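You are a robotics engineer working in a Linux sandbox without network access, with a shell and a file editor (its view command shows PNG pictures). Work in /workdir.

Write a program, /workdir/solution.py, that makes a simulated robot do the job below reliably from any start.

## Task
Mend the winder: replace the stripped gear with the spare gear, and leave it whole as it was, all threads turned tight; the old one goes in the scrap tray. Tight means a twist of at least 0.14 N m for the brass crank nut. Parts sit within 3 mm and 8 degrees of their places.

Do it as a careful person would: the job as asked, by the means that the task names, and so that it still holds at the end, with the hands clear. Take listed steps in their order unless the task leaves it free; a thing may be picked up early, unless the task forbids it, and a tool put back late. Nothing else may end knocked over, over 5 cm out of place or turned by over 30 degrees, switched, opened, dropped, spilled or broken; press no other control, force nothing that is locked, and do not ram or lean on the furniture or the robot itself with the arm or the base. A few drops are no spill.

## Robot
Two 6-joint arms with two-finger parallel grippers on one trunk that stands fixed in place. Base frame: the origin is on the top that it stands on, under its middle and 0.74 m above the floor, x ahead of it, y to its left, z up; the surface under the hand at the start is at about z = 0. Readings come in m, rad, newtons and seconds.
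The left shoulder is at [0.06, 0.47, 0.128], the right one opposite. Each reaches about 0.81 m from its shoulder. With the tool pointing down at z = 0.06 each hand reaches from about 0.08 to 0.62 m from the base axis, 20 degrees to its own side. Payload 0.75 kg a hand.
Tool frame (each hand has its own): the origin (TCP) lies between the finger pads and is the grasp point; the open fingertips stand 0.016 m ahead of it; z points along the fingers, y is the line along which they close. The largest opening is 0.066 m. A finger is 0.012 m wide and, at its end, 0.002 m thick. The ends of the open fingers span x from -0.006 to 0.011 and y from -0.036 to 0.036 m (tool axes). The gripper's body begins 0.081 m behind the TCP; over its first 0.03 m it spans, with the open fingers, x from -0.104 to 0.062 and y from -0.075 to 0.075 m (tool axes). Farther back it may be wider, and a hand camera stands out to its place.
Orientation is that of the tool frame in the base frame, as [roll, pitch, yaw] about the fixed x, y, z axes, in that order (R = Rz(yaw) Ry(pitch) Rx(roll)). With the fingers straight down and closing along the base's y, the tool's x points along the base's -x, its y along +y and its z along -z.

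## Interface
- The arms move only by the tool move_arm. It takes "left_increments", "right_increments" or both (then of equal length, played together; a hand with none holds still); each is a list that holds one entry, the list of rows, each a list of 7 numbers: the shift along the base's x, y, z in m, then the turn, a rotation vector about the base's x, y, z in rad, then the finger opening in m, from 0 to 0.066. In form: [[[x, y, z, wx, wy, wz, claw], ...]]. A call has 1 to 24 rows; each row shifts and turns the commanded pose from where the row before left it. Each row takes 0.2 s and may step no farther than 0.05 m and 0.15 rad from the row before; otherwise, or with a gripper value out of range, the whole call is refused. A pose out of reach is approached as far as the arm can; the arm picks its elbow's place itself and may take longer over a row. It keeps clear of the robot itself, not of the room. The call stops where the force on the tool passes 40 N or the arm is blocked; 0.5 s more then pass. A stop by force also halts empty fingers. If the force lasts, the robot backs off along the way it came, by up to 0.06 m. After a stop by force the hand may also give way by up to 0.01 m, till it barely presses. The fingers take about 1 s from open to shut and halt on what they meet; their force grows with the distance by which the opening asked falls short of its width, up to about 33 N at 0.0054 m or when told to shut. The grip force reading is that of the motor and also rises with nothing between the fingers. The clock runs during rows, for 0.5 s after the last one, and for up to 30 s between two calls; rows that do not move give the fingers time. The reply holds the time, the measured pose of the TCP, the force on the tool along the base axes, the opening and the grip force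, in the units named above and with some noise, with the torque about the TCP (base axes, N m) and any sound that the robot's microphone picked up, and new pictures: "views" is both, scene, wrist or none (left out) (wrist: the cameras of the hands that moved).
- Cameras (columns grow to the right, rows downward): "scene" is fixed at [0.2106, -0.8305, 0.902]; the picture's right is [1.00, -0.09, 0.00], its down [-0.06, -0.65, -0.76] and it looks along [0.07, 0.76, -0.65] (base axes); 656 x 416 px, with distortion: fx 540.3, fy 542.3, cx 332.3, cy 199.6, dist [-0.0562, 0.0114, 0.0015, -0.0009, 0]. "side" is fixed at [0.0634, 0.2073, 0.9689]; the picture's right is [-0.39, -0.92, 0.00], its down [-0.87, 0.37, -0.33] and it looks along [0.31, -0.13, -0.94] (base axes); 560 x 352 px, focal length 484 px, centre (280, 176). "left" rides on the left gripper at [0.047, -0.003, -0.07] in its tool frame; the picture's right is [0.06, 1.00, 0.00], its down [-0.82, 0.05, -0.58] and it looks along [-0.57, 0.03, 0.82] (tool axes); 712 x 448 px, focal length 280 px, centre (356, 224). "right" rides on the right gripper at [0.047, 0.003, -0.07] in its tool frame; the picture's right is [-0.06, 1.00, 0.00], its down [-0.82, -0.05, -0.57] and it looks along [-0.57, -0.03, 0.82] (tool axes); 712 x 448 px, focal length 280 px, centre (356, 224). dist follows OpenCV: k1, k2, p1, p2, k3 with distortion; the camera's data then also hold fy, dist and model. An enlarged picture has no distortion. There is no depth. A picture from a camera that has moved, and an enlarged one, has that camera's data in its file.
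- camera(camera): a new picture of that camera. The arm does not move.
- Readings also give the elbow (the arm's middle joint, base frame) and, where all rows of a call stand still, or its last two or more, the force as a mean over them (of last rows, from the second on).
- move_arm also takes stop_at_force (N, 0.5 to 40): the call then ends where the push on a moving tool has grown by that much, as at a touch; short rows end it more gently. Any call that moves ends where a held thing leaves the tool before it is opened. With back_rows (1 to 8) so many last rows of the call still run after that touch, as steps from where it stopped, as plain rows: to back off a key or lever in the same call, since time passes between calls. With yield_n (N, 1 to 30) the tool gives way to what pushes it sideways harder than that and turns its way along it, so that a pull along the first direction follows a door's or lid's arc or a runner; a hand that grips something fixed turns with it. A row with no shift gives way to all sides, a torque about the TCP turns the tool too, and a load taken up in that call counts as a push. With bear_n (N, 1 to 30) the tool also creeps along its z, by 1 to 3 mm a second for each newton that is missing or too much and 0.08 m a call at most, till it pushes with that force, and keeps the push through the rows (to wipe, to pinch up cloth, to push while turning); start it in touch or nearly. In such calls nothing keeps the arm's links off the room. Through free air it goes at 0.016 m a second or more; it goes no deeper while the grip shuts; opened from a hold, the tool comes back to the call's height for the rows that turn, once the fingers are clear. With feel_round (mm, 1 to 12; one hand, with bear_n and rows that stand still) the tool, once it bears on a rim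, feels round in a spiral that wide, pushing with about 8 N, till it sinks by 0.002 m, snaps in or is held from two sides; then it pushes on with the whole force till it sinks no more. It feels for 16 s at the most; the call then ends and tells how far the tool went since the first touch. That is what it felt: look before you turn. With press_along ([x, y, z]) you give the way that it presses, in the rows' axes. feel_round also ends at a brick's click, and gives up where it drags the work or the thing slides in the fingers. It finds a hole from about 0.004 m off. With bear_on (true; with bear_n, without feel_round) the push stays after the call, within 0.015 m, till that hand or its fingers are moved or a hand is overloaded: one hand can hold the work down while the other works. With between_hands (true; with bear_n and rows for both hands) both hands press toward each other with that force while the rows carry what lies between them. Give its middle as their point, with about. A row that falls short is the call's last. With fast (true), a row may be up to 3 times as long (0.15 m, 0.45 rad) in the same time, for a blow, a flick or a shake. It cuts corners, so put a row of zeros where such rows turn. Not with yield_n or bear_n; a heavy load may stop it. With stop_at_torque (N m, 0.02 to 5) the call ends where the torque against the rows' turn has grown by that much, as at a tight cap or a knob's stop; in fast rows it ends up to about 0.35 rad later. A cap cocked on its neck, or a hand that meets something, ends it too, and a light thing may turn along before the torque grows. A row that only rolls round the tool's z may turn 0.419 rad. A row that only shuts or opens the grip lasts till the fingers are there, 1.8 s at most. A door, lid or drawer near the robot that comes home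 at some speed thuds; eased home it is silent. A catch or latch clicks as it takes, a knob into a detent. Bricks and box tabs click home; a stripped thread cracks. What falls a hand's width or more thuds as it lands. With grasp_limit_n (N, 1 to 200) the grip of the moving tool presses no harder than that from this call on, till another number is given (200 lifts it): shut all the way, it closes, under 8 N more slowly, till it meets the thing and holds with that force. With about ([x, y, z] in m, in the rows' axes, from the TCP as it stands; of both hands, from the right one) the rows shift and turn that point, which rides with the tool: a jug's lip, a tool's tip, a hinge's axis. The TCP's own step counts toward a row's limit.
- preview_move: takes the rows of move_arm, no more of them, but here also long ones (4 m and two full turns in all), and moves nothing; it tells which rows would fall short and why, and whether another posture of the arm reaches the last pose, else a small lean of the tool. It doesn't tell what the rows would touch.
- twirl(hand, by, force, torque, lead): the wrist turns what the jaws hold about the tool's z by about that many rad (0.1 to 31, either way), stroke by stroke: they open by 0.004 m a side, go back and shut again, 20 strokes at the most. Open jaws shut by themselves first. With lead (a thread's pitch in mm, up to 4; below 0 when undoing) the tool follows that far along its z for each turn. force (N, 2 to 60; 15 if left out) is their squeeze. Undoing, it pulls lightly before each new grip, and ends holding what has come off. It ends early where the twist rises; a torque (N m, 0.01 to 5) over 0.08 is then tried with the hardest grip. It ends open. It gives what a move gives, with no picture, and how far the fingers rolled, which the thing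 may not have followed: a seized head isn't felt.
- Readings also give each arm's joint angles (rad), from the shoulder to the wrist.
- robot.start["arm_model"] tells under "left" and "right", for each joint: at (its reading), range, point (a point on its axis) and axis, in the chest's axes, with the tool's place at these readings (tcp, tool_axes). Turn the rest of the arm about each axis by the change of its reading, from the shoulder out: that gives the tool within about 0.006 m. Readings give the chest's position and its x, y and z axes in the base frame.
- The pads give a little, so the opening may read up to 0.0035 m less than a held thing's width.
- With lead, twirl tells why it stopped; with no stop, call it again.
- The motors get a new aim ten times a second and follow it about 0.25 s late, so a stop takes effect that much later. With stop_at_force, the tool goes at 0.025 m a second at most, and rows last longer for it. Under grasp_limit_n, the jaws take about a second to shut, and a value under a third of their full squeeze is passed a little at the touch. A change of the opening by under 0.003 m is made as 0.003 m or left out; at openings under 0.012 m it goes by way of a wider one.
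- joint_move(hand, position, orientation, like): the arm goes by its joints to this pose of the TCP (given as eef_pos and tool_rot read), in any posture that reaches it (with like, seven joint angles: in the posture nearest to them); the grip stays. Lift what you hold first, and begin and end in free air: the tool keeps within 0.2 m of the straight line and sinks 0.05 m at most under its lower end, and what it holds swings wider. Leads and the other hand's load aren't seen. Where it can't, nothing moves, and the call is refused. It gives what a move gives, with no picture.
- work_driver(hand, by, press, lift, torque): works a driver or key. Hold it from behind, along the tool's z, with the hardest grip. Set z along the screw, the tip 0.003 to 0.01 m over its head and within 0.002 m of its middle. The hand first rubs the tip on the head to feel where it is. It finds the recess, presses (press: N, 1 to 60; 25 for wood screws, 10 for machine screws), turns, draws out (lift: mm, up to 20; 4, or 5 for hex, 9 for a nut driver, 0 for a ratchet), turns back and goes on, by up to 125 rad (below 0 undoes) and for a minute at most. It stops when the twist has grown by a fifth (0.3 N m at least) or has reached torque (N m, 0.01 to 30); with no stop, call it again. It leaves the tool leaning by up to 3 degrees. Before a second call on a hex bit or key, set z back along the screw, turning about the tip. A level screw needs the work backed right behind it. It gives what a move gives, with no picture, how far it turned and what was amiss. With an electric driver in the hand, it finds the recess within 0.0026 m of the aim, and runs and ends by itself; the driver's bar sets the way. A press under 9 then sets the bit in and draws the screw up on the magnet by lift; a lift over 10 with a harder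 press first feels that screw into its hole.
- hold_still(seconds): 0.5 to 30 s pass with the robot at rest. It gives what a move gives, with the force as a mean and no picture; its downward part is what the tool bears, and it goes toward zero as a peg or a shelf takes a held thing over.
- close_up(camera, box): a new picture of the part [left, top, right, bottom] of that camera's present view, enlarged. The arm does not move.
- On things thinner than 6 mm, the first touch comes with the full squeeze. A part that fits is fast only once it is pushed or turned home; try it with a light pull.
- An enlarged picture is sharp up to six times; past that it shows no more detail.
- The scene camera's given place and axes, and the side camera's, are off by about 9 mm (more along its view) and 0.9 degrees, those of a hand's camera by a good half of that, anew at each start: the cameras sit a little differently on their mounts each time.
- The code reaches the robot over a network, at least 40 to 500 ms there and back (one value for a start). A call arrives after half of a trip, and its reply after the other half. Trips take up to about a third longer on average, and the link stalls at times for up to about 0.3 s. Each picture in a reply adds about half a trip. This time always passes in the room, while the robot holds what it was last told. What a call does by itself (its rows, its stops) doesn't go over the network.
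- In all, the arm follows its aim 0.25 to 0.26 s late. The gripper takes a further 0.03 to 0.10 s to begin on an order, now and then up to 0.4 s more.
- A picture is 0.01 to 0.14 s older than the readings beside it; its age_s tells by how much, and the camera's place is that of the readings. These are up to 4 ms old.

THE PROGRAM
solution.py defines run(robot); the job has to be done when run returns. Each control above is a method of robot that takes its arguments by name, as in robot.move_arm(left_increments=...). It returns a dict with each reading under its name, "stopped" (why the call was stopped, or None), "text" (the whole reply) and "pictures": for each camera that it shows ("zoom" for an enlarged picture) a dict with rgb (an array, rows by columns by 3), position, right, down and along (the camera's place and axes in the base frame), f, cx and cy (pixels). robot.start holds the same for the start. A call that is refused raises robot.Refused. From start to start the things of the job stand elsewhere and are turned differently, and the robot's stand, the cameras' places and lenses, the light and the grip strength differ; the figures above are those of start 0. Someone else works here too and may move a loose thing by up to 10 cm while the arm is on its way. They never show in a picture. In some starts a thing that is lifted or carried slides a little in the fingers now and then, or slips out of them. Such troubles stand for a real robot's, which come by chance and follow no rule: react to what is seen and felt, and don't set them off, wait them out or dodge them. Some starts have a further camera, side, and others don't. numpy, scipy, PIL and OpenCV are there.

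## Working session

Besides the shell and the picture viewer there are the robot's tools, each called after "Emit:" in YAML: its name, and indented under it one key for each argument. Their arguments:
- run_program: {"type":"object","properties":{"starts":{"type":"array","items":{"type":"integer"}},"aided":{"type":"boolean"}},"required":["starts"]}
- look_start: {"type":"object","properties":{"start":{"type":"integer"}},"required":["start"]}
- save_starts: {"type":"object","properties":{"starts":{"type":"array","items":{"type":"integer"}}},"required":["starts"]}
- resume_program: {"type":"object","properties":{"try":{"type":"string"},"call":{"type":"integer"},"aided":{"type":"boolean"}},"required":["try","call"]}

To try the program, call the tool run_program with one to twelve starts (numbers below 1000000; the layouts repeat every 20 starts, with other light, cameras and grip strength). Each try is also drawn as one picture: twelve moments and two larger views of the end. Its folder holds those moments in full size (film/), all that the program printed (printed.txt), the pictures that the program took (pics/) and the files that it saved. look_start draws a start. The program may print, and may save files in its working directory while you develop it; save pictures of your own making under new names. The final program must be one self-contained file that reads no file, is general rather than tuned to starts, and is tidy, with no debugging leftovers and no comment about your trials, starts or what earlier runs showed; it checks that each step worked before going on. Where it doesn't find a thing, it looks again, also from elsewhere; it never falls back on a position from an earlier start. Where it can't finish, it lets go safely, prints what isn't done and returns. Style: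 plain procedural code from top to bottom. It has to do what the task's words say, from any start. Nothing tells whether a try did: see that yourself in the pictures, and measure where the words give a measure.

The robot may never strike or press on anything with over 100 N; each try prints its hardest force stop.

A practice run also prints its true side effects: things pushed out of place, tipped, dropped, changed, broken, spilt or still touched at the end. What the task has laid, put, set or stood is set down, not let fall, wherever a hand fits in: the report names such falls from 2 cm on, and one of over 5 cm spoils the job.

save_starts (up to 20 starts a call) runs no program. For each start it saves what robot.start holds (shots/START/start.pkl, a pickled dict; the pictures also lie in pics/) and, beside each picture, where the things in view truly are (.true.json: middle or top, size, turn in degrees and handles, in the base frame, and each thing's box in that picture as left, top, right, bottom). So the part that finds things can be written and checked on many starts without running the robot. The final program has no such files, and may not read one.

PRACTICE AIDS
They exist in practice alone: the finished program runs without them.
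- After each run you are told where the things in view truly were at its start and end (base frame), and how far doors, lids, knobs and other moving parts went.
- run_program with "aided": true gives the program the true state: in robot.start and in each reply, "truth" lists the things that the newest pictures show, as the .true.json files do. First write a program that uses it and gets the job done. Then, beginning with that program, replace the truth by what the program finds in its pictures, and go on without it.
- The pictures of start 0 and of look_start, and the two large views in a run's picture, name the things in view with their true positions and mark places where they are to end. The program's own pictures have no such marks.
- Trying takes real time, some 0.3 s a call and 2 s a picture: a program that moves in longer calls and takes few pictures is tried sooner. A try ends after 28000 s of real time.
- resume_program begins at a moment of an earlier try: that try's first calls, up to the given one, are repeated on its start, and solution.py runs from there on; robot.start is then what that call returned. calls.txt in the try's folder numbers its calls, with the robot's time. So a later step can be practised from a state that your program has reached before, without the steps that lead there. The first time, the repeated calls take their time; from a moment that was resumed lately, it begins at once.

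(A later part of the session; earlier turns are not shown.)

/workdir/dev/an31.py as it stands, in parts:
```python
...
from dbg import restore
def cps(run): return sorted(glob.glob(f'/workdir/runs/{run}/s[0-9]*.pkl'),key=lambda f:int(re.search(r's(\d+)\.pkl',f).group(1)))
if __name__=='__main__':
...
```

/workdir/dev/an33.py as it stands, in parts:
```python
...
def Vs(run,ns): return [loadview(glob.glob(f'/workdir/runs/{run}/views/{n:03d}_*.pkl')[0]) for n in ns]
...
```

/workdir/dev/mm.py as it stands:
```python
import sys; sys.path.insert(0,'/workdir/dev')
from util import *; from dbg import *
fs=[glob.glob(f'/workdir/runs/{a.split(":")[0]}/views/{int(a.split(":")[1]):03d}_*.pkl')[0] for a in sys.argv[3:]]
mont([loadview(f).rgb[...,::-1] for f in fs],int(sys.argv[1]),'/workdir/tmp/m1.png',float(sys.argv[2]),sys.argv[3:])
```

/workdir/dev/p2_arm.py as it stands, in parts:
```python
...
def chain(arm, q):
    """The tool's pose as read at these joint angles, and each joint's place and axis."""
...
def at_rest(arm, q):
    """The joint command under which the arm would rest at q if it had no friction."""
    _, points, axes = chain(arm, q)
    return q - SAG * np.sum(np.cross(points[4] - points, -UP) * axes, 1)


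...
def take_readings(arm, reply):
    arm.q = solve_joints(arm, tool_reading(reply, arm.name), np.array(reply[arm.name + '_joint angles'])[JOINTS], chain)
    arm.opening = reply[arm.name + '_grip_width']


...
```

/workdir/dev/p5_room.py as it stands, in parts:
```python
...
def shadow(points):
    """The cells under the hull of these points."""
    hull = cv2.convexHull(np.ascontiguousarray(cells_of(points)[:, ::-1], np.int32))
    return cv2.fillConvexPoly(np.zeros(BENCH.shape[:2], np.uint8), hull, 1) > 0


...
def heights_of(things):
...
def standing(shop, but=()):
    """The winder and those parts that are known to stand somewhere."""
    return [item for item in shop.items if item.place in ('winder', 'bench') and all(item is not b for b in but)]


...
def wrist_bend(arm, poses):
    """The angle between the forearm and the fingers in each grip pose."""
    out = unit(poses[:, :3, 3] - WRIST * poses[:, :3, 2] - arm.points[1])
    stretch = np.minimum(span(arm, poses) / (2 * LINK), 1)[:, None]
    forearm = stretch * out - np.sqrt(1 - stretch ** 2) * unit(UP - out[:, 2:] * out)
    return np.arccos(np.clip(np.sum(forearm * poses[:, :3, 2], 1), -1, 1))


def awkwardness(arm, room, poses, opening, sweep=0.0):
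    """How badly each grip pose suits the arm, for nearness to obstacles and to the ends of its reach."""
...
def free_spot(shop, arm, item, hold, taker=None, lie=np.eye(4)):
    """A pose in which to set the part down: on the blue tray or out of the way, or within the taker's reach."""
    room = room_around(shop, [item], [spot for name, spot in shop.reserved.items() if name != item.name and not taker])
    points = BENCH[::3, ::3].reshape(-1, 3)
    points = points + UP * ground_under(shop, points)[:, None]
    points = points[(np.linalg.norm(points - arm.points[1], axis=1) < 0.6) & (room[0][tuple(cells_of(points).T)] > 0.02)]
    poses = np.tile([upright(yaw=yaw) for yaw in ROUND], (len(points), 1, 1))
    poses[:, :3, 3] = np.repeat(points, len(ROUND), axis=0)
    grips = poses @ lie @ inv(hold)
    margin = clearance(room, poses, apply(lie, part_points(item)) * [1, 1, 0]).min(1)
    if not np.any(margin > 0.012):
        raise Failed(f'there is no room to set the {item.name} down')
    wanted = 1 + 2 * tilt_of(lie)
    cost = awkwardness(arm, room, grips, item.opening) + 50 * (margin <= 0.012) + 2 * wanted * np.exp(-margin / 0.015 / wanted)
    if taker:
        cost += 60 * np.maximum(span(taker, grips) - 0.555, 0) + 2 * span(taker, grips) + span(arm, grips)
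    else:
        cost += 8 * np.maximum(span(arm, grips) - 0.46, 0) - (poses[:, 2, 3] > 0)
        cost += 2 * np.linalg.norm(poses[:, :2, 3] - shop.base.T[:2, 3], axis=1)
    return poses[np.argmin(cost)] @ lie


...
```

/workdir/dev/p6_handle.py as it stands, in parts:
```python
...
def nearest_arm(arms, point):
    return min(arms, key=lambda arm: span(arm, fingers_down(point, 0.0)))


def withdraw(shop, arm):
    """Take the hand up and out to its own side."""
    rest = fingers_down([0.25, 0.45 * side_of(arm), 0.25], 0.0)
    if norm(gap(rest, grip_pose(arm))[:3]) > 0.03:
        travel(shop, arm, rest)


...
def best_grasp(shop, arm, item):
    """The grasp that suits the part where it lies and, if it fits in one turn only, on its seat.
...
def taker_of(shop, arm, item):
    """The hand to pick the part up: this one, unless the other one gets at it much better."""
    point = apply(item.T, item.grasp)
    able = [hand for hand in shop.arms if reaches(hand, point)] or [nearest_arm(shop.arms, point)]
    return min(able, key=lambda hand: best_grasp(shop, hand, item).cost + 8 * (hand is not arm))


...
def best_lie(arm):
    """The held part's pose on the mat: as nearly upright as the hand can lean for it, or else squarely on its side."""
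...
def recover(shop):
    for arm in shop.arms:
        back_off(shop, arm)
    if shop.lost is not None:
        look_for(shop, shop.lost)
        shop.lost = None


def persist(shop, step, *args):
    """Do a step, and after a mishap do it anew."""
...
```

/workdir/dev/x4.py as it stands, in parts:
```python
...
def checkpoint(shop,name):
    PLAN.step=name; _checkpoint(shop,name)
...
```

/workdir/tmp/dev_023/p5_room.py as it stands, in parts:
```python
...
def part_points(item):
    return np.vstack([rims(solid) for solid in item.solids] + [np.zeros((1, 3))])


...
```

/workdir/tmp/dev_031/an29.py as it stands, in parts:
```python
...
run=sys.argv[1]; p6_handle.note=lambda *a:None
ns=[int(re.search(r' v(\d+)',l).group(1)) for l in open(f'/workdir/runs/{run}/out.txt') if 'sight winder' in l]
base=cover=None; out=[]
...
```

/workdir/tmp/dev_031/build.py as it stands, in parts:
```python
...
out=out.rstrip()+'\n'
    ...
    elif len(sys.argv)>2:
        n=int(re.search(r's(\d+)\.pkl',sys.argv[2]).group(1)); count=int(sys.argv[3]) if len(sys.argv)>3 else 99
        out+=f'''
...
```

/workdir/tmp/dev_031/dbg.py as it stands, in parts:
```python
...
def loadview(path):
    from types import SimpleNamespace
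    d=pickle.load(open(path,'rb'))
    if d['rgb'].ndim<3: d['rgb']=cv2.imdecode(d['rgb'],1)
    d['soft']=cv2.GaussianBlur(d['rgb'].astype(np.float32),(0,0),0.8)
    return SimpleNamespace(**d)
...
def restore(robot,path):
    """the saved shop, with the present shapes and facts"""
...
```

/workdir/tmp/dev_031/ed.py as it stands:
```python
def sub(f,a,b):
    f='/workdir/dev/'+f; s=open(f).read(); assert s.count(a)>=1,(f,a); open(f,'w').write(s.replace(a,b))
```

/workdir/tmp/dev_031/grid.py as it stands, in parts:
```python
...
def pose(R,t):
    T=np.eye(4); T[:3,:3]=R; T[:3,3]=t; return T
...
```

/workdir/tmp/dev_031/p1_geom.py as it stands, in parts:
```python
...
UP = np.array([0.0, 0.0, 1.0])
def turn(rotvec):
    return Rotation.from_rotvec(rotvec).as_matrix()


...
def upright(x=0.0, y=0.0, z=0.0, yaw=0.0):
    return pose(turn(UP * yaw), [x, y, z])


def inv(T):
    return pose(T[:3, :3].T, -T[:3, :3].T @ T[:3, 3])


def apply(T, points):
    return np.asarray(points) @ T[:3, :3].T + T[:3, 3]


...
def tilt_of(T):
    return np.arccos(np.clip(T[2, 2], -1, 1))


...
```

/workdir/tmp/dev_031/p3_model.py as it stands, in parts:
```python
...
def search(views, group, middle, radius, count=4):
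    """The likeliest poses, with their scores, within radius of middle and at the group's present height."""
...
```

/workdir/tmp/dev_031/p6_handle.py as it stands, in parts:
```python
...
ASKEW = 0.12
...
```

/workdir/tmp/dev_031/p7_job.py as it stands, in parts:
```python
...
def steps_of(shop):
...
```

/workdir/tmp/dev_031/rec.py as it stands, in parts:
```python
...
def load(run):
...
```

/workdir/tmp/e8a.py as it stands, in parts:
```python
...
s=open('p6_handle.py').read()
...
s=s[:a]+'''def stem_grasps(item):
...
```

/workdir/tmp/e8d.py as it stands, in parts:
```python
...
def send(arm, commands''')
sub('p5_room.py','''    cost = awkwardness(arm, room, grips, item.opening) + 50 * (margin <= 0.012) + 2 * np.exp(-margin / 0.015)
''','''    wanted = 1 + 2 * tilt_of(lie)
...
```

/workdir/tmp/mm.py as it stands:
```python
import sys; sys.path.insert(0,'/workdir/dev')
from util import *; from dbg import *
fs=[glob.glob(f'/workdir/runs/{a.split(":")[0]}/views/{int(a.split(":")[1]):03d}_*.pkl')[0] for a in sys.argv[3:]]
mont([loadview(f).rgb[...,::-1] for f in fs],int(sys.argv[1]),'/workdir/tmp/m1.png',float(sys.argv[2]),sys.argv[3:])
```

```bash
cd /workdir/dev; cat > /workdir/tmp/e8e.py <<'E'
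from ed import sub
sub('p5_room.py','''    wanted = 1 + 2 * tilt_of(lie)
    cost = awkwardness(arm, room, grips, item.opening) + 50 * (margin <= 0.012) + 2 * wanted * np.exp(-margin / 0.015 / wanted)
''','''    cost = awkwardness(arm, room, grips, item.opening) + 50 * (margin <= 0.012)
    cost += 2 * np.exp(-margin / (0.015 + 0.03 * tilt_of(lie)))
    if tilt_of(lie) > 1:
        cost += awkwardness(arm, room, poses @ upright(yaw=np.pi) @ lie @ inv(hold), item.opening)
''')
sub('p5_room.py','''    """A pose in which to set the part down: on the blue tray or out of the way, or within the taker's reach."""''','''    """A pose in which to set the part down: on the blue tray or out of the way, or within the taker's reach.

    A part that is to lie on its side will next be taken from the opposite side."""''')
E
PYTHONPATH=. python3 /workdir/tmp/e8e.py; cat > an35.py <<'E'
from an33 import *; from an31 import cps
rng=np.random.default_rng(0)
for run,k in (('032_start24',5),('032_start22',3),('032_start30',3),('031_start35',6),('031_start38',6),('031_start21',3)):
    shop,name=restore(None,cps(run)[min(k,len(cps(run))-1)]); c=shop.cover; c.place='bench'; H=heights_of(standing(shop,[c])); n=0
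    arm=nearest_arm(shop.arms,shop.base.T[:3,3])
    while n<4:
        c.T=upright(*(shop.base.T[:2,3]+rng.uniform(-.2,.2,2)),0.034,rng.uniform(0,6.3))@pose(turn([np.pi,0,0]),np.zeros(3)); sh=shadow(apply(c.T,part_points(c)))
        if H[sh].max()>0 or shop.obstacles[sh].max()>0.03: continue
        n+=1; out=f'{run} {c.T[:2,3].round(2)}'
        for stage in range(3):
            a=taker_of(shop,arm,c); g=best_grasp(shop,a,c); G=(c.T@g.T)[None]
            a.held,a.hold,c.place=c,inv(g.T),'hand'; lie=best_lie(a); spot=free_spot(shop,a,c,a.hold,lie=lie); Hd=spot@g.T
            out+=f' || {a.name[0]} c{g.cost:.0f} w{g.width*1e3:.0f} lean {np.degrees(np.pi-tilt_of(G[0])):.0f} b{wrist_bend(a,G)[0]:.1f} -> {spot[:2,3].round(2)} tilt {np.degrees(tilt_of(spot)):.0f} lean {np.degrees(np.pi-tilt_of(Hd)):.0f} b{wrist_bend(a,Hd[None])[0]:.1f}'
            a.held=None; c.T,c.place=spot,'bench'
            if tilt_of(spot)<ASKEW: break
        print(out,flush=True)
E
python3 an35.py
```

```text
032_start24 [0.25 0.23] || l c20 w2 lean 48 b0.7 -> [0.35 0.39] tilt 90 lean 42 b1.4 || l c8 w11 lean 46 b1.2 -> [0.28 0.37] tilt 0 lean 44 b1.6
032_start24 [0.28 0.24] || l c18 w2 lean 48 b0.7 -> [0.32 0.39] tilt 90 lean 42 b1.4 || l c8 w11 lean 46 b1.2 -> [0.28 0.36] tilt 0 lean 44 b1.6
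032_start24 [0.26 0.27] || l c19 w2 lean 48 b1.3 -> [0.35 0.39] tilt 90 lean 42 b1.4 || l c8 w11 lean 46 b1.2 -> [0.28 0.37] tilt 0 lean 44 b1.6
032_start24 [0.36 0.27] || l c18 w2 lean 48 b0.9 -> [0.32 0.41] tilt 90 lean 42 b1.2 || l c8 w11 lean 46 b1.5 -> [0.28 0.37] tilt 0 lean 44 b1.6
032_start22 [0.26 0.33] || l c18 w2 lean 48 b1.3 -> [0.37 0.38] tilt 90 lean 42 b1.4 || l c8 w11 lean 46 b1.2 -> [0.31 0.45] tilt 0 lean 44 b1.6
032_start22 [0.21 0.23] || l c18 w2 lean 48 b0.8 -> [0.37 0.39] tilt 90 lean 42 b1.1 || l c10 w11 lean 46 b1.5 -> [0.31 0.42] tilt 0 lean 44 b1.6
032_start22 [0.22 0.28] || l c19 w2 lean 48 b0.7 -> [0.37 0.39] tilt 90 lean 42 b1.1 || l c10 w11 lean 46 b1.5 -> [0.31 0.42] tilt 0 lean 44 b1.6
032_start22 [0.36 0.31] || l c19 w2 lean 48 b0.9 -> [0.37 0.39] tilt 90 lean 42 b1.1 || l c10 w11 lean 46 b1.5 -> [0.31 0.42] tilt 0 lean 44 b1.6
032_start30 [ 0.41 -0.21] || r c20 w2 lean 24 b1.7 -> [ 0.41 -0.14] tilt 99 lean 57 b1.7 || r c12 w11 lean 47 b1.3 -> [ 0.41 -0.08] tilt 0 lean 52 b0.8
032_start30 [ 0.43 -0.14] || r c18 w2 lean 48 b1.3 -> [ 0.39 -0.13] tilt 90 lean 42 b1.1 || r c11 w11 lean 38 b1.6 -> [ 0.41 -0.08] tilt 0 lean 52 b0.8
032_start30 [0.42 0.11] || l c19 w2 lean 48 b0.7 -> [0.3  0.21] tilt 90 lean 42 b1.1 || l c8 w11 lean 46 b1.6 -> [0.31 0.22] tilt 0 lean 44 b1.4
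032_start30 [ 0.38 -0.16] || r c18 w2 lean 48 b1.4 -> [ 0.39 -0.13] tilt 90 lean 42 b1.1 || r c11 w11 lean 38 b1.6 -> [ 0.41 -0.08] tilt 0 lean 52 b0.8
031_start35 [0.27 0.06] || r c18 w2 lean 44 b0.9 -> [ 0.16 -0.05] tilt 90 lean 46 b1.3 || r c10 w11 lean 42 b1.6 -> [ 0.59 -0.35] tilt 0 lean 48 b1.3
031_start35 [ 0.19 -0.03] || r c18 w2 lean 48 b1.4 -> [ 0.3  -0.37] tilt 90 lean 42 b1.0 || r c9 w11 lean 46 b1.6 -> [0.11 0.01] tilt 0 lean 44 b1.5
031_start35 [0.42 0.07] || l c21 w2 lean 24 b0.7 -> [0.25 0.23] tilt 102 lean 55 b1.5 || l c9 w11 lean 46 b1.3 -> [0.28 0.22] tilt 0 lean 56 b1.5
031_start35 [ 0.15 -0.07] || r c18 w2 lean 48 b1.6 -> [0.13 0.04] tilt 90 lean 42 b0.7 || r c16 w2 lean 30 b0.8 -> [0.13 0.02] tilt 90 lean 30 b0.7 || r c16 w2 lean 30 b0.7 -> [0.13 0.02] tilt 90 lean 30 b0.7
031_start38 [ 0.12 -0.05] || l c19 w2 lean 48 b1.0 -> [0.33 0.42] tilt 90 lean 42 b1.1 || l c8 w11 lean 46 b1.5 -> [0.34 0.42] tilt 0 lean 44 b1.3
031_start38 [0.42 0.11] || l c21 w2 lean 20 b1.0 -> [0.33 0.42] tilt 106 lean 55 b1.3 || l c16 w2 lean 15 b1.0 -> [0.36 0.43] tilt 90 lean 30 b1.1 || l c8 w11 lean 46 b1.4 -> [0.38 0.42] tilt 0 lean 44 b1.2
031_start38 [ 0.33 -0.11] || r c19 w2 lean 48 b1.2 -> [ 0.19 -0.  ] tilt 90 lean 42 b1.1 || l c10 w11 lean 38 b1.7 -> [0.37 0.4 ] tilt 0 lean 52 b1.2
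031_start38 [0.26 0.28] || l c18 w2 lean 44 b1.1 -> [0.33 0.42] tilt 90 lean 46 b1.2 || l c8 w11 lean 46 b1.5 -> [0.34 0.42] tilt 0 lean 44 b1.3
031_start21 [0.09 0.06] || l c18 w2 lean 44 b1.7 -> [0.3  0.38] tilt 90 lean 46 b1.5 || l c8 w11 lean 46 b1.2 -> [0.32 0.4 ] tilt 0 lean 44 b1.4
031_start21 [0.4  0.07] || l c18 w2 lean 48 b0.9 -> [0.33 0.39] tilt 90 lean 42 b1.1 || l c8 w11 lean 46 b1.5 -> [0.32 0.4 ] tilt 0 lean 44 b1.4
031_start21 [ 0.14 -0.04] || l c21 w2 lean 20 b0.8 -> [0.36 0.71] tilt 106 lean 55 b1.4 || l c16 w2 lean 15 b1.2 -> [0.3  0.37] tilt 90 lean 30 b1.3 || l c8 w11 lean 46 b1.2 -> [0.32 0.4 ] tilt 0 lean 44 b1.4
031_start21 [0.38 0.26] || l c18 w2 lean 48 b1.3 -> [0.3  0.39] tilt 90 lean 42 b1.1 || l c8 w11 lean 46 b1.5 -> [0.35 0.4 ] tilt 0 lean 44 b1.4
```

```bash
cd /workdir/dev; cat > /workdir/tmp/e8f.py <<'E'
from ed import sub
sub('p5_room.py','''        cost += awkwardness(arm, room, poses @ upright(yaw=np.pi) @ lie @ inv(hold), item.opening)
''','''        opposite = pose(turn(np.pi * UP) @ (lie @ inv(hold))[:3, :3], apply(lie, item.stems[0].point))
        cost += awkwardness(arm, room, poses @ opposite, item.opening)
''')
E
PYTHONPATH=. python3 /workdir/tmp/e8f.py; python3 an35.py | cut -c1-230 | awk -F'\\|\\|' '{print NF-1}' | sort | uniq -c
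cat > mkres.py <<'E'
"""mkres.py RUN:call:item:steps ... -> x5.py (resume just after a drop)"""
import sys,glob,re,rec
tab={}
for a in sys.argv[1:]:
    run,call,item,steps=a.split(':'); call=int(call); L=rec.load(run)
    t=[r for n,_,_,r in L if n==call][0]['time_s']
    cp=max([f for f in glob.glob(f'/workdir/runs/{run}/s[0-9]*.pkl') if int(re.search(r's(\d+)\.pkl',f).group(1))<=call],key=lambda f:int(re.search(r's(\d+)\.pkl',f).group(1)))
    v=[int(l.split()[1][1:]) for l in open(f'/workdir/runs/{run}/out.txt') if l.split() and l.split()[0].isdigit() and int(l.split()[0])<=call][-1]
    tab[t]=(call,cp,glob.glob(f'/workdir/runs/{run}/views/{v+1:03d}_*')[0],item,int(steps))
open('x5.py','w').write(f'''
TAB={tab!r}
def run(robot):
    call,cp,view,name,count=TAB[min(TAB,key=lambda t:abs(t-robot.start['time_s']))]
    robot=rec.Rec(robot,call); shop,first=restore(robot,cp)
    for k,(T,place) in dbg.loadview(view).things.items():
        if k!='lost': getattr(shop,k).T,getattr(shop,k).place=T,place
    for arm in shop.arms:
        take_readings(arm,robot.start); arm.command=chain(arm,at_rest(arm,arm.q))[0]; arm.held=None; arm.claw=0.0 if arm.opening<0.02 else arm.opening
    shop.lost=getattr(shop,name) if name else None; recover(shop)
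    steps=steps_of(shop); k=[s[0] for s in steps].index(first)
    for name,*step in steps[k:k+count]:
        checkpoint(shop,name); persist(shop,*step)
    checkpoint(shop,'end')
    for arm in shop.arms: withdraw(shop,arm)
''')
print(tab)
E
python3 mkres.py 032_start22:286:cover:1 032_start24:384:cover:1 032_start30:223:cover:1; python3 build.py dev x5.py; for s in 22 30; do grep -A1 "DROP cover" ../runs/032_start$s/out.txt | cut -c1-100; done
```

```text
     22 2
      2 3
{507.7: (286, '/workdir/runs/032_start22/s274.pkl', '/workdir/runs/032_start22/views/074_look_around.pkl', 'cover', 1), 760.4: (384, '/workdir/runs/032_start24/s371.pkl', '/workdir/runs/032_start24/views/093_look_around.pkl', 'cover', 1), 372.8: (223, '/workdir/runs/032_start30/s208.pkl', '/workdir/runs/032_start30/views/046_look_around.pkl', 'cover', 1)}
1849 lines
285 v73 DROP cover [370.2 262.6 128.1 | 0.2 0.4 -130.0] base [397.5 143.8 -0.0 | 0.0 0.0 -87.8]
286 v73 MISHAP the cover has left the fingers
222 v45 DROP cover [289.1 -106.6 121.3 | 0.1 -0.1 146.5] base [235.7 -63.7 0.0 | -0.0 -0.0 -126.4]
223 v45 MISHAP the cover has left the fingers
```

Emit:
resume_program:
  try: "032_start22"
  call: 286

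```text
start 22: the program ran to its end; ended at 977 s after 172 calls; force stops 0; side effects: none; picture: runs/033_start22/film.png
truly, at the start (base frame, m): wool winder base middle [0.398, 0.144, 0.05], turned -87.0 degrees; large black gear middle [0.401, 0.094, 0.042], turned -87.0 degrees; spare gear middle [0.244, -0.1, 0.013], turned -88.0 degrees; red gear cover middle [0.399, 0.13, 0.033], turned -87.0 degrees; white winding cone middle [0.396, 0.188, 0.097], turned -87.0 degrees; red crank middle [0.401, 0.079, 0.071], turned -87.0 degrees; brass crank nut middle [0.401, 0.094, 0.076], turned -87.0 degrees; winder scrap top [0.419, -0.112, 0.004], turned -94.0 degrees; yellow spares tray middle [0.244, -0.1, 0.007], turned -88.0 degrees; scrap tray middle [0.419, -0.112, 0.013], turned -94.0 degrees; blue tray middle [0.336, 0.434, 0.007], turned -86.0 degrees; wool winder leaflet middle [0.61, 0.13, 0.133], turned -90.0 degrees; yellow corner tile middle [0.01, 0.11, 0.012], turned -91.0 degrees; red point tile middle [0.01, 0.31, 0.012], turned 131.0 degrees; yellow t-shirt middle [0.3, -0.429, 0.04], its own corners (two of the hem, then the upper outer ends) [[0.287, -0.46, 0.012], [0.297, -0.402, 0.007], [0.271, -0.344, 0.006], [0.354, -0.48, 0.006]], the middle of its top edge [0.304, -0.387, 0.051], 17% lying open
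truly, at the end (base frame, m): wool winder base middle [0.397, 0.144, 0.05], turned -88.0 degrees; large black gear middle [0.399, 0.094, 0.042], turned -87.0 degrees; spindle pinion middle [0.396, 0.188, 0.041], turned -88.0 degrees; spare gear middle [0.244, -0.1, 0.013], turned -88.0 degrees; red gear cover middle [0.29, 0.429, 0.022], turned 90.0 degrees; white winding cone middle [0.23, 0.141, 0.045], turned 157.0 degrees; red crank middle [0.133, 0.041, 0.019], turned -60.0 degrees; brass crank nut middle [0.411, 0.506, 0.012], turned 135.0 degrees; stripped gear middle [0.397, 0.151, 0.024], turned -88.0 degrees; winder scrap top [0.419, -0.112, 0.004], turned -94.0 degrees; yellow t-shirt middle [0.3, -0.429, 0.04], its own corners (two of the hem, then the upper outer ends) [[0.287, -0.46, 0.012], [0.297, -0.402, 0.007], [0.271, -0.344, 0.006], [0.354, -0.48, 0.006]], the middle of its top edge [0.304, -0.387, 0.051], 17% lying open; blue tray middle [0.336, 0.434, 0.007], turned -86.0 degrees; cream sewing basket middle [0.402, -0.422, 0.028], turned -90.0 degrees; pink t-shirt middle [0.503, -0.425, 0.037], its own corners (two of the hem, then the upper outer ends) [[0.459, -0.425, 0.006], [0.504, -0.438, 0.006], [0.554, -0.502, 0.006], [0.496, -0.322, 0.009]], the middle of its top edge [0.553, -0.396, 0.007], 20% lying open; red point tile middle [0.01, 0.31, 0.012], turned 131.0 degrees; yellow spares tray middle [0.244, -0.1, 0.007], turned -88.0 degrees
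the cover lay askew in the fingers; trying again
the cover lay askew in the fingers; trying again
the cover lay askew in the fingers; trying again
the cover lay askew in the fingers; trying again
```

Emit:
resume_program:
  try: "032_start24"
  call: 384

```text
start 24: the program ran to its end; ended at 1428 s after 247 calls; force stops 0; side effects: none; picture: runs/034_start24/film.png
truly, at the start (base frame, m): wool winder base middle [0.381, 0.09, 0.05], turned -102.0 degrees; large black gear middle [0.371, 0.041, 0.042], turned -102.0 degrees; spare gear middle [0.209, -0.1, 0.013], turned -65.0 degrees; red gear cover middle [0.378, 0.077, 0.033], turned -102.0 degrees; white winding cone middle [0.391, 0.133, 0.097], turned -102.0 degrees; red crank middle [0.368, 0.026, 0.071], turned -102.0 degrees; brass crank nut middle [0.371, 0.041, 0.076], turned -102.0 degrees; winder scrap top [0.43, -0.132, 0.004], turned -89.0 degrees; scrap tray middle [0.43, -0.132, 0.013], turned -89.0 degrees; yellow spares tray middle [0.209, -0.1, 0.007], turned -65.0 degrees; blue tray middle [0.337, 0.365, 0.007], turned -90.0 degrees; wool winder leaflet middle [0.601, 0.078, 0.133], turned -89.0 degrees; yellow t-shirt middle [0.3, -0.43, 0.04], its own corners (two of the hem, then the upper outer ends) [[0.287, -0.46, 0.012], [0.296, -0.402, 0.007], [0.271, -0.344, 0.006], [0.354, -0.48, 0.006]], the middle of its top edge [0.304, -0.387, 0.051], 17% lying open; cream sewing basket middle [0.402, -0.422, 0.028], turned -90.0 degrees; pink t-shirt middle [0.503, -0.425, 0.037], its own corners (two of the hem, then the upper outer ends) [[0.459, -0.426, 0.006], [0.504, -0.439, 0.006], [0.553, -0.503, 0.006], [0.495, -0.322, 0.009]], the middle of its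 top edge [0.553, -0.396, 0.007], 20% lying open; red point tile middle [0.01, 0.31, 0.012], turned 131.0 degrees
truly, at the end (base frame, m): wool winder base middle [0.379, 0.089, 0.05], turned -103.0 degrees; large black gear middle [0.368, 0.04, 0.042], turned -104.0 degrees; spindle pinion middle [0.389, 0.131, 0.041], turned -103.0 degrees; spare gear middle [0.381, 0.096, 0.024], turned 12.0 degrees; red gear cover middle [0.375, 0.075, 0.033], turned -103.0 degrees; white winding cone middle [0.23, 0.13, 0.045], turned -166.0 degrees; red crank middle [0.38, 0.588, 0.019], turned 30.0 degrees; brass crank nut middle [0.109, 0.171, 0.007], turned 134.0 degrees; stripped gear middle [0.431, -0.133, 0.012], turned -88.0 degrees; winder scrap top [0.43, -0.132, 0.004], turned -89.0 degrees; yellow t-shirt middle [0.3, -0.43, 0.04], its own corners (two of the hem, then the upper outer ends) [[0.287, -0.46, 0.012], [0.296, -0.402, 0.007], [0.271, -0.344, 0.006], [0.354, -0.48, 0.006]], the middle of its top edge [0.304, -0.387, 0.051], 17% lying open; blue tray middle [0.337, 0.365, 0.007], turned -90.0 degrees; cream sewing basket middle [0.402, -0.422, 0.028], turned -90.0 degrees; pink t-shirt middle [0.503, -0.425, 0.037], its own corners (two of the hem, then the upper outer ends) [[0.459, -0.426, 0.006], [0.504, -0.439, 0.006], [0.553, -0.503, 0.006], [0.495, -0.322, 0.009]], the middle of its top edge [0.553, -0.396, 0.007], 20% lying open; red point tile middle [0.01, 0.31, 0.012], turned 131.0 degrees; yellow spares tray middle [0.208, -0.1, 0.007], turned -65.0 degrees
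the cover lay askew in the fingers; trying again
the cover lay askew in the fingers; trying again
the cover lay askew in the fingers; trying again
```

Emit:
resume_program:
  try: "032_start30"
  call: 223

```text
start 30: the program ran to its end; ended at 483 s after 38 calls; force stops 0; side effects: none; picture: runs/035_start30/film.png
truly, at the start (base frame, m): wool winder base middle [0.235, -0.062, 0.05], turned -126.0 degrees; large black gear middle [0.206, -0.102, 0.042], turned -126.0 degrees; spare gear middle [0.245, -0.266, 0.013], turned -81.0 degrees; red gear cover middle [0.227, -0.073, 0.033], turned -126.0 degrees; white winding cone middle [0.261, -0.027, 0.097], turned -126.0 degrees; red crank middle [0.197, -0.115, 0.071], turned -126.0 degrees; brass crank nut middle [0.206, -0.102, 0.076], turned -126.0 degrees; winder scrap top [0.438, -0.337, 0.004], turned -80.0 degrees; scrap tray middle [0.438, -0.337, 0.013], turned -80.0 degrees; yellow spares tray middle [0.245, -0.266, 0.007], turned -81.0 degrees; blue tray middle [0.312, 0.256, 0.007], turned -110.0 degrees; pink t-shirt middle [0.503, -0.625, 0.037], its own corners (two of the hem, then the upper outer ends) [[0.459, -0.625, 0.006], [0.504, -0.638, 0.006], [0.554, -0.702, 0.006], [0.496, -0.522, 0.009]], the middle of its top edge [0.553, -0.596, 0.007], 20% lying open; yellow t-shirt middle [0.301, -0.629, 0.04], its own corners (two of the hem, then the upper outer ends) [[0.287, -0.66, 0.012], [0.297, -0.602, 0.007], [0.271, -0.544, 0.006], [0.354, -0.68, 0.006]], the middle of its top edge [0.304, -0.587, 0.051], 17% lying open; cream sewing basket middle [0.402, -0.622, 0.028], turned -90.0 degrees; wool winder leaflet middle [0.61, -0.07, 0.133], turned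 -90.0 degrees; red point tile middle [0.01, 0.11, 0.012], turned 131.0 degrees
truly, at the end (base frame, m): wool winder base middle [0.235, -0.062, 0.05], turned -126.0 degrees; large black gear middle [0.206, -0.102, 0.042], turned -126.0 degrees; spindle pinion middle [0.262, -0.026, 0.041], turned -126.0 degrees; spare gear middle [0.245, -0.266, 0.013], turned -81.0 degrees; red gear cover middle [0.395, -0.155, 0.017], turned 90.0 degrees; white winding cone middle [0.065, -0.196, 0.045], turned -60.0 degrees; red crank middle [0.305, -0.402, 0.019], turned -149.0 degrees; brass crank nut middle [0.11, -0.018, 0.007], turned 60.0 degrees; stripped gear middle [0.24, -0.056, 0.024], turned -126.0 degrees; winder scrap top [0.438, -0.337, 0.004], turned -80.0 degrees; yellow t-shirt middle [0.301, -0.629, 0.04], its own corners (two of the hem, then the upper outer ends) [[0.287, -0.66, 0.012], [0.297, -0.602, 0.007], [0.271, -0.544, 0.006], [0.354, -0.68, 0.006]], the middle of its top edge [0.304, -0.587, 0.051], 17% lying open; yellow spares tray middle [0.245, -0.266, 0.007], turned -81.0 degrees; blue tray middle [0.312, 0.256, 0.007], turned -110.0 degrees; scrap tray middle [0.438, -0.337, 0.013], turned -80.0 degrees; cream sewing basket middle [0.402, -0.622, 0.028], turned -90.0 degrees; pink t-shirt middle [0.503, -0.625, 0.037], its own corners (two of the hem, then the upper outer ends) [[0.459, -0.625, 0.006], [0.504, -0.638, 0.006], [0.554, -0.702, 0.006], [0.496, -0.522, 0.009]], the middle of its top edge [0.553, -0.596, 0.007], 20% lying open
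```

```bash
cd /workdir
for r in 033_start22 034_start24; do echo == $r; grep -E "grasp|width|set_down|stands|look_for|free cover|MISHAP|check_hold" runs/$r/out.txt | awk '/look_for/{f=1} {if($3=="free"){if(f){print;f=0}} else if ($3!="look_for") print}' | cut -c1-140; done
```

```text
== 033_start22
303 v9   free cover 0.92 [307.0 231.8 35.2 | -177.2 6.0 -123.2]
303 v9 grasp left cover 25.3 [-64.3 -0.1 12.0 | -0.0 35.6 90.0] [343.3 286.0 30.0 | 172.9 -32.6 150.6]
309 v10 width cover 2.1
316 v12 check_hold cover 0.58 0.69 False [0.3 -0.2 0.9 | -0.4 -1.2 0.0]
317 v12 set_down cover [345.1 442.0 48.1 | -90.0 0.1 150.0] 3.4
321 v12  stands -0.2
323 v12 MISHAP the cover lay askew in the fingers
340 v21   free cover 0.93 [302.6 377.2 39.3 | -179.9 8.6 148.7]
340 v21 grasp left cover 22.0 [-64.3 -5.0 7.5 | -0.0 -47.6 90.0] [355.3 339.4 41.5 | 167.3 47.1 49.4]
348 v22 width cover 2.1
354 v24 check_hold cover 0.94 0.94 True [-0.1 -0.3 0.3 | 0.2 -0.0 -0.0]
355 v24 set_down cover [346.0 423.2 49.5 | 89.9 0.9 179.6] 3.1
359 v24  stands -1.7
361 v24 MISHAP the cover lay askew in the fingers
378 v33   free cover 0.93 [338.6 503.6 39.6 | 180.0 8.5 -179.9]
378 v33 grasp left cover 22.2 [-64.3 5.0 7.5 | 0.0 -47.6 -90.0] [403.3 508.7 41.7 | -167.5 47.0 -80.6]
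388 v34 width cover 2.1
394 v36 check_hold cover 0.89 0.94 True [-0.1 -0.0 0.7 | 0.3 0.1 0.2]
395 v36 set_down cover [357.9 438.7 48.4 | -89.9 -0.4 149.9] 3.6
397 v36  stands -0.7
399 v36 MISHAP the cover lay askew in the fingers
417 v45   free cover 0.83 [358.8 437.2 47.9 | -89.8 0.0 150.3]
417 v45 grasp left cover 8.1 [0.7 0.6 24.0 | 180.0 -44.1 90.0] [346.3 416.6 47.3 | -180.0 45.7 -119.7]
429 v46 width cover 11.1
434 v48 check_hold cover 0.87 0.92 True [0.2 -0.3 0.1 | -0.3 -0.4 -0.0]
435 v48 set_down cover [305.0 415.0 5.0 | 0.0 0.0 90.0] 3.4
437 v48  stands 0.3
439 v48 MISHAP the cover lay askew in the fingers
440 v48 grasp left cover 0.1 [0.7 -1.5 23.0 | 180.0 0.0 90.0] [307.0 415.6 28.0 | 180.0 0.0 179.8]
447 v49 width cover 11.1
451 v51 check_hold cover 0.53 0.87 True [0.8 0.2 -0.5 | -0.1 0.1 -0.7]
452 v51 set_down cover [290.0 415.0 5.0 | 0.0 0.0 90.0] 3.3
454 v51  stands -0.0
== 034_start24
405 v9   free cover 0.93 [266.2 -31.5 35.1 | -177.8 1.1 -93.0]
405 v9 grasp left cover 19.3 [-64.3 -4.9 7.8 | 0.0 -43.6 90.0] [274.8 32.6 28.8 | 178.4 45.8 175.8]
415 v10 width cover 2.2
422 v12 check_hold cover 0.24 0.8 True [-0.8 0.1 1.6 | 0.1 -1.4 -0.3]
423 v12 set_down cover [345.7 363.3 48.7 | 90.1 0.4 179.6] 4.4
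425 v12  stands -2.7
427 v12 MISHAP the cover lay askew in the fingers
444 v21   free cover 0.86 [346.2 448.8 39.2 | 180.0 3.2 178.8]
444 v21 grasp left cover 19.1 [-64.3 5.0 7.5 | 0.0 -47.6 -90.0] [411.0 452.5 35.4 | -175.2 47.6 -87.7]
452 v22 width cover 2.2
459 v24 check_hold cover 0.0 0.78 False [2.8 -0.1 2.7 | 0.0 2.3 -0.1]
460 v24 set_down cover [324.3 348.0 48.1 | -89.9 -0.1 0.1] 3.9
464 v24  stands -0.4
466 v24 MISHAP the cover lay askew in the fingers
483 v33   free cover 0.83 [326.0 350.1 47.9 | -89.8 0.0 -1.5]
483 v33 grasp left cover 8.1 [0.7 0.6 24.0 | 180.0 -44.1 90.0] [327.4 374.1 47.3 | -180.0 45.7 88.5]
493 v34 width cover 11.1
499 v36 check_hold cover 0.85 0.93 True [0.3 0.2 -0.2 | 0.5 0.1 0.2]
500 v36 set_down cover [275.0 355.0 5.0 | 0.0 0.0 90.0] 4.3
503 v36  stands -0.2
505 v36 MISHAP the cover lay askew in the fingers
506 v36 grasp left cover 0.2 [0.7 1.5 23.0 | 180.0 0.0 -90.0] [272.3 355.5 28.0 | 180.0 0.0 0.2]
516 v37 width cover 11.1
522 v39 check_hold cover 0.62 0.86 True [0.2 0.4 -0.5 | -0.2 0.0 -0.0]
525 v40 check_hold cover 0.92 0.92 True [-0.0 0.0 -0.1 | -0.1 0.0 -0.1]
542 v41 check_hold cover 0.57 0.84 True [-0.0 -0.4 -0.1 | 1.4 0.0 -0.1]
545 v42 check_hold cover 0.8 0.87 True [-0.0 0.1 -0.1 | -0.5 0.1 -0.0]
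559 v43 check_hold cover 0.52 0.83 True [-0.0 1.4 -0.3 | -2.7 0.0 -0.1]
562 v44 check_hold cover 0.76 0.85 True [-0.0 -0.2 0.0 | 0.3 0.1 0.0]
591 v45 check_hold cover 0.38 0.75 True [-0.2 -1.4 -0.1 | 2.7 0.1 -0.0]
594 v46 check_hold cover 0.58 0.85 True [0.1 0.1 -0.1 | -0.5 -0.1 0.1]
613 v47 check_hold cover 0.64 0.79 True [-0.1 0.3 -0.0 | -0.3 -0.1 -0.0]
616 v48 check_hold cover 0.84 0.83 True [0.1 0.0 -0.0 | -0.2 0.0 0.0]
626 v49 check_hold cover 0.95 0.96 True [-0.2 0.0 0.0 | 0.0 -0.4 -0.0]
```

```bash
cd /workdir/dev; cat > an36.py <<'E'
from an33 import *
for run,ns in (('033_start22',(13,25,37)),('034_start24',(13,25))):
    for v in Vs(run,ns): print(run,mm(v.things['cover'][0]))
E
python3 an36.py; sed -n '/^516 /,$p' ../runs/034_start24/out.txt | grep -vE "fits|  dip|settled|free" | cut -c1-130 | head -60
```

```text
033_start22 [345.6 440.5 48.0 | -87.5 -0.6 151.0]
033_start22 [345.2 425.0 47.7 | 86.9 0.0 178.7]
033_start22 [359.0 437.7 47.7 | -89.2 -0.3 150.3]
034_start24 [345.5 364.6 46.0 | 89.2 0.2 179.3]
034_start24 [325.5 347.9 47.6 | -87.3 -0.1 -1.4]
516 v37 width cover 11.1
517 v38 in fingers cover 0.62 [0.2 -1.6 -0.0 | -0.0 0.0 -0.0]
517 v38 hold cover [1.5 1.7 23.7 | 180.0 -0.1 -89.9]
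518 v38 lifted cover [-0.1 0.1 19.9 | -0.1 -0.0 0.0] 11.1
522 v39 check_hold cover 0.62 0.86 True [0.2 0.4 -0.5 | -0.2 0.0 -0.0]
522 v39 sight winder 0.82 True [379.1 88.3 0.0 | -0.0 0.0 -103.0] d [-0.1 0.9 0.0 | 0.0 -0.0 -0.0]
522 v39     apart [379.1 88.3 0.0 | -0.0 0.0 -103.0] [112.3 2.0 101.7 | 3.9 -3.8 0.2] [50.1 -0.4 16.0 | 0.0 -0.0 -0.2]
525 v40 check_hold cover 0.92 0.92 True [-0.0 0.0 -0.1 | -0.1 0.0 -0.1]
531 v40  entry [0.4 0.4 38.2 | 0.3 -0.1 -0.0]
532 v40  in [-0.5 0.2 28.8 | -0.4 0.5 -0.0]
536 v40  entry [0.1 0.8 20.7 | 0.4 -0.1 0.2]
538 v40  blocked [1.0 2.0 16.9 | 0.1 -0.2 0.2]
542 v41 check_hold cover 0.57 0.84 True [-0.0 -0.4 -0.1 | 1.4 0.0 -0.1]
542 v41 sight winder 0.87 True [379.2 88.4 0.0 | -0.0 0.0 -103.0] d [0.1 0.1 0.0 | 0.0 -0.0 -0.0]
542 v41     apart [379.2 88.4 0.0 | -0.0 0.0 -103.0] [112.1 1.8 107.0 | 4.1 -5.4 -0.1] [50.1 -0.4 16.0 | 0.0 -0.0 -0.2]
545 v42 check_hold cover 0.8 0.87 True [-0.0 0.1 -0.1 | -0.5 0.1 -0.0]
550 v42  entry [0.3 -0.2 38.9 | 0.1 -0.2 0.0]
551 v42  in [-0.8 -1.9 29.1 | -0.9 0.5 0.0]
552 v42  entry [0.3 0.2 21.9 | 0.1 -0.3 -0.0]
555 v42  blocked [-1.0 -0.9 16.2 | -0.5 0.4 0.0]
559 v43 check_hold cover 0.52 0.83 True [-0.0 1.4 -0.3 | -2.7 0.0 -0.1]
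559 v43 sight winder 0.86 True [379.6 88.6 0.0 | 0.0 0.0 -103.1] d [0.4 0.1 0.0 | 0.0 -0.0 -0.1]
559 v43     apart [379.6 88.6 0.0 | 0.0 0.0 -103.1] [111.0 2.1 105.1 | 4.6 -2.1 0.1] [50.1 -0.4 16.0 | 0.0 -0.0 -0.2]
562 v44 check_hold cover 0.76 0.85 True [-0.0 -0.2 0.0 | 0.3 0.1 0.0]
570 v44  entry [0.4 0.2 37.3 | 0.2 -0.3 0.0]
571 v44  in [-1.1 -2.2 27.3 | -1.1 0.5 0.1]
582 v44  entry [-0.3 0.7 21.5 | 0.4 0.0 -0.2]
587 v44  blocked [-0.3 1.3 16.3 | -1.3 0.5 0.4]
591 v45 check_hold cover 0.38 0.75 True [-0.2 -1.4 -0.1 | 2.7 0.1 -0.0]
591 v45 sight winder 0.9 True [379.4 88.7 0.0 | 0.0 0.0 -103.1] d [-0.2 0.1 0.0 | 0.0 -0.0 0.0]
591 v45     apart [379.4 88.7 0.0 | 0.0 0.0 -103.1] [113.1 2.0 111.4 | 3.5 -6.2 -0.4] [50.1 -0.4 16.0 | 0.0 -0.0 -0.2]
594 v46 check_hold cover 0.58 0.85 True [0.1 0.1 -0.1 | -0.5 -0.1 0.1]
600 v46  entry [-0.2 0.0 38.7 | 0.3 0.0 -0.1]
601 v46  in [-0.6 -0.7 28.4 | -0.5 0.7 -0.1]
607 v46  entry [0.2 -0.2 20.6 | 0.1 -0.2 0.1]
609 v46  blocked [0.2 -0.3 18.5 | -0.2 -0.1 0.0]
613 v47 check_hold cover 0.64 0.79 True [-0.1 0.3 -0.0 | -0.3 -0.1 -0.0]
613 v47 sight winder 0.86 True [379.7 88.4 0.0 | 0.0 0.0 -103.1] d [0.3 -0.3 0.0 | 0.0 -0.0 -0.1]
613 v47     apart [379.7 88.4 0.0 | 0.0 0.0 -103.1] [111.4 2.6 107.7 | 4.5 -4.1 0.0] [50.1 -0.4 16.0 | 0.0 -0.0 -0.2]
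616 v48 check_hold cover 0.84 0.83 True [0.1 0.0 -0.0 | -0.2 0.0 0.0]
618 v48  entry [0.3 0.2 37.6 | 0.2 -0.3 0.0]
619 v48  in [-0.3 -0.7 27.0 | -0.7 0.4 0.1]
621 v48  entry [0.6 0.8 21.3 | 0.4 -0.3 0.0]
622 v48  in [-1.0 -1.9 12.8 | -0.7 0.4 0.0]
623 v48  down [0.6 -0.4 4.6 | 0.1 -0.3 0.1]
625 v48  pressed [-0.7 -2.0 0.6 | -0.6 0.1 0.2]
626 v49 check_hold cover 0.95 0.96 True [-0.2 0.0 0.0 | 0.0 -0.4 -0.0]
626 v49 seated? cover [-0.1 -2.2 0.4 | -0.6 0.1 0.2]
629 v50 sight winder 0.89 True [379.8 88.3 0.0 | 0.0 0.0 -103.0] d [0.1 -0.1 0.0 | 0.0 -0.0 0.1]
629 v50     apart [379.5 88.4 0.0 | 0.0 0.0 -103.0] [-0.1 -0.9 16.1 | -0.0 -0.0 0.1] [50.1 -0.1 16.0 | 0.0 -0.0 -0.3]
629 v50 sight cover 0.97 True [378.6 88.7 16.1 | 0.0 -0.0 -102.9] d [0.0 -0.0 -0.0 | -0.0 0.0 -0.0]
629 v50 after cover [-0.8 0.3 -0.0 | -0.0 0.0 0.1]
629 v50 == end sim 1419 wall 1981
```

```bash
cd /workdir/runs; for r in 030_* 031_* 032_*; do awk -v r=$r '/== fit/{if(n)s=s" "n":"b"/"k; n=$6; b=0;k=0} / blocked /{b++} /seated\?/{k++} END{print r, s" "n":"b"/"k}' $r/out.txt; done | sed 's/_start/ /'
```

```text
030 20  spare:1/1 cover:3/2 cone:0/1 crank:0/1 nut:0/1
030 22  spare:0/1 cover:0/1 cone:4/1 crank:0/1 nut:0/1
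030 24  spare:0/1 cover:0/1 cone:0/1 crank:0/1 nut:1/1
030 25  spare:0/1 cover:2/1 cone:0/1 crank:9/0
030 26  spare:0/1 cover:0/1 cone:0/1 crank:0/1 nut:0/1
030 27  spare:0/1 cover:0/1 cone:0/1 crank:0/1 nut:0/1
030 29  spare:0/1 cover:0/1 cone:0/1 crank:0/1 nut:0/1
030 31  spare:0/1 cover:0/1 cone:0/1 crank:0/1 nut:0/1
030 32  spare:0/1 cover:0/1 cone:0/1 crank:0/1 nut:1/1
030 33  spare:0/1 cover:0/1 cone:0/1 crank:0/1 nut:0/1
031 21  spare:0/1 cover:0/1 cone:0/1 crank:0/1 nut:0/1
031 23  spare:0/1 cover:0/1 cone:0/1 crank:0/1 nut:0/1
031 28  spare:0/1 cover:0/1 cone:0/1 crank:0/1 nut:0/1
031 30  spare:0/1 cover:0/1 cone:0/1 crank:0/1 nut:0/1
031 34  spare:0/1 cover:1/1 cone:0/1 crank:0/1 nut:0/1
031 35  spare:0/1 cover:1/1 cone:0/1 crank:0/1 nut:1/1
031 36  :/
031 37  spare:0/1 cover:0/1 cone:0/1 crank:0/1 nut:0/1
031 38  spare:0/1 cover:0/1 cone:0/1 crank:0/1 nut:0/1
031 39  spare:0/1 cover:3/1 cone:0/1 crank:0/1 nut:0/1
031 45  spare:0/1 cover:0/1 cone:0/1 crank:0/1 nut:0/1
032 21  spare:0/1 cover:0/1 cone:1/1 crank:0/1 nut:0/1
032 22  :/
032 23  spare:0/1 cover:0/1 cone:0/1 crank:0/1 nut:0/1
032 24  spare:0/1 cover:0/0
032 27  spare:0/1 cover:0/1 cone:0/1 crank:0/1 nut:0/1
032 30  :/
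032 34  spare:0/1 cover:0/1 cone:0/1 crank:0/1 nut:0/1
032 36  spare:0/1 cover:0/1 cone:0/1 crank:0/1 nut:0/1
```

```bash
cd /workdir/dev; sed -i "s/^SEED=0; P=.*/SEED=1; P={'cover':0.4,'cone':0.45,'nut':0.45,'crank':0.45,'spare gear':0.5,'stripped gear':0.4}/" x4.py; python3 build.py dev x4.py
```

```text
1868 lines
```

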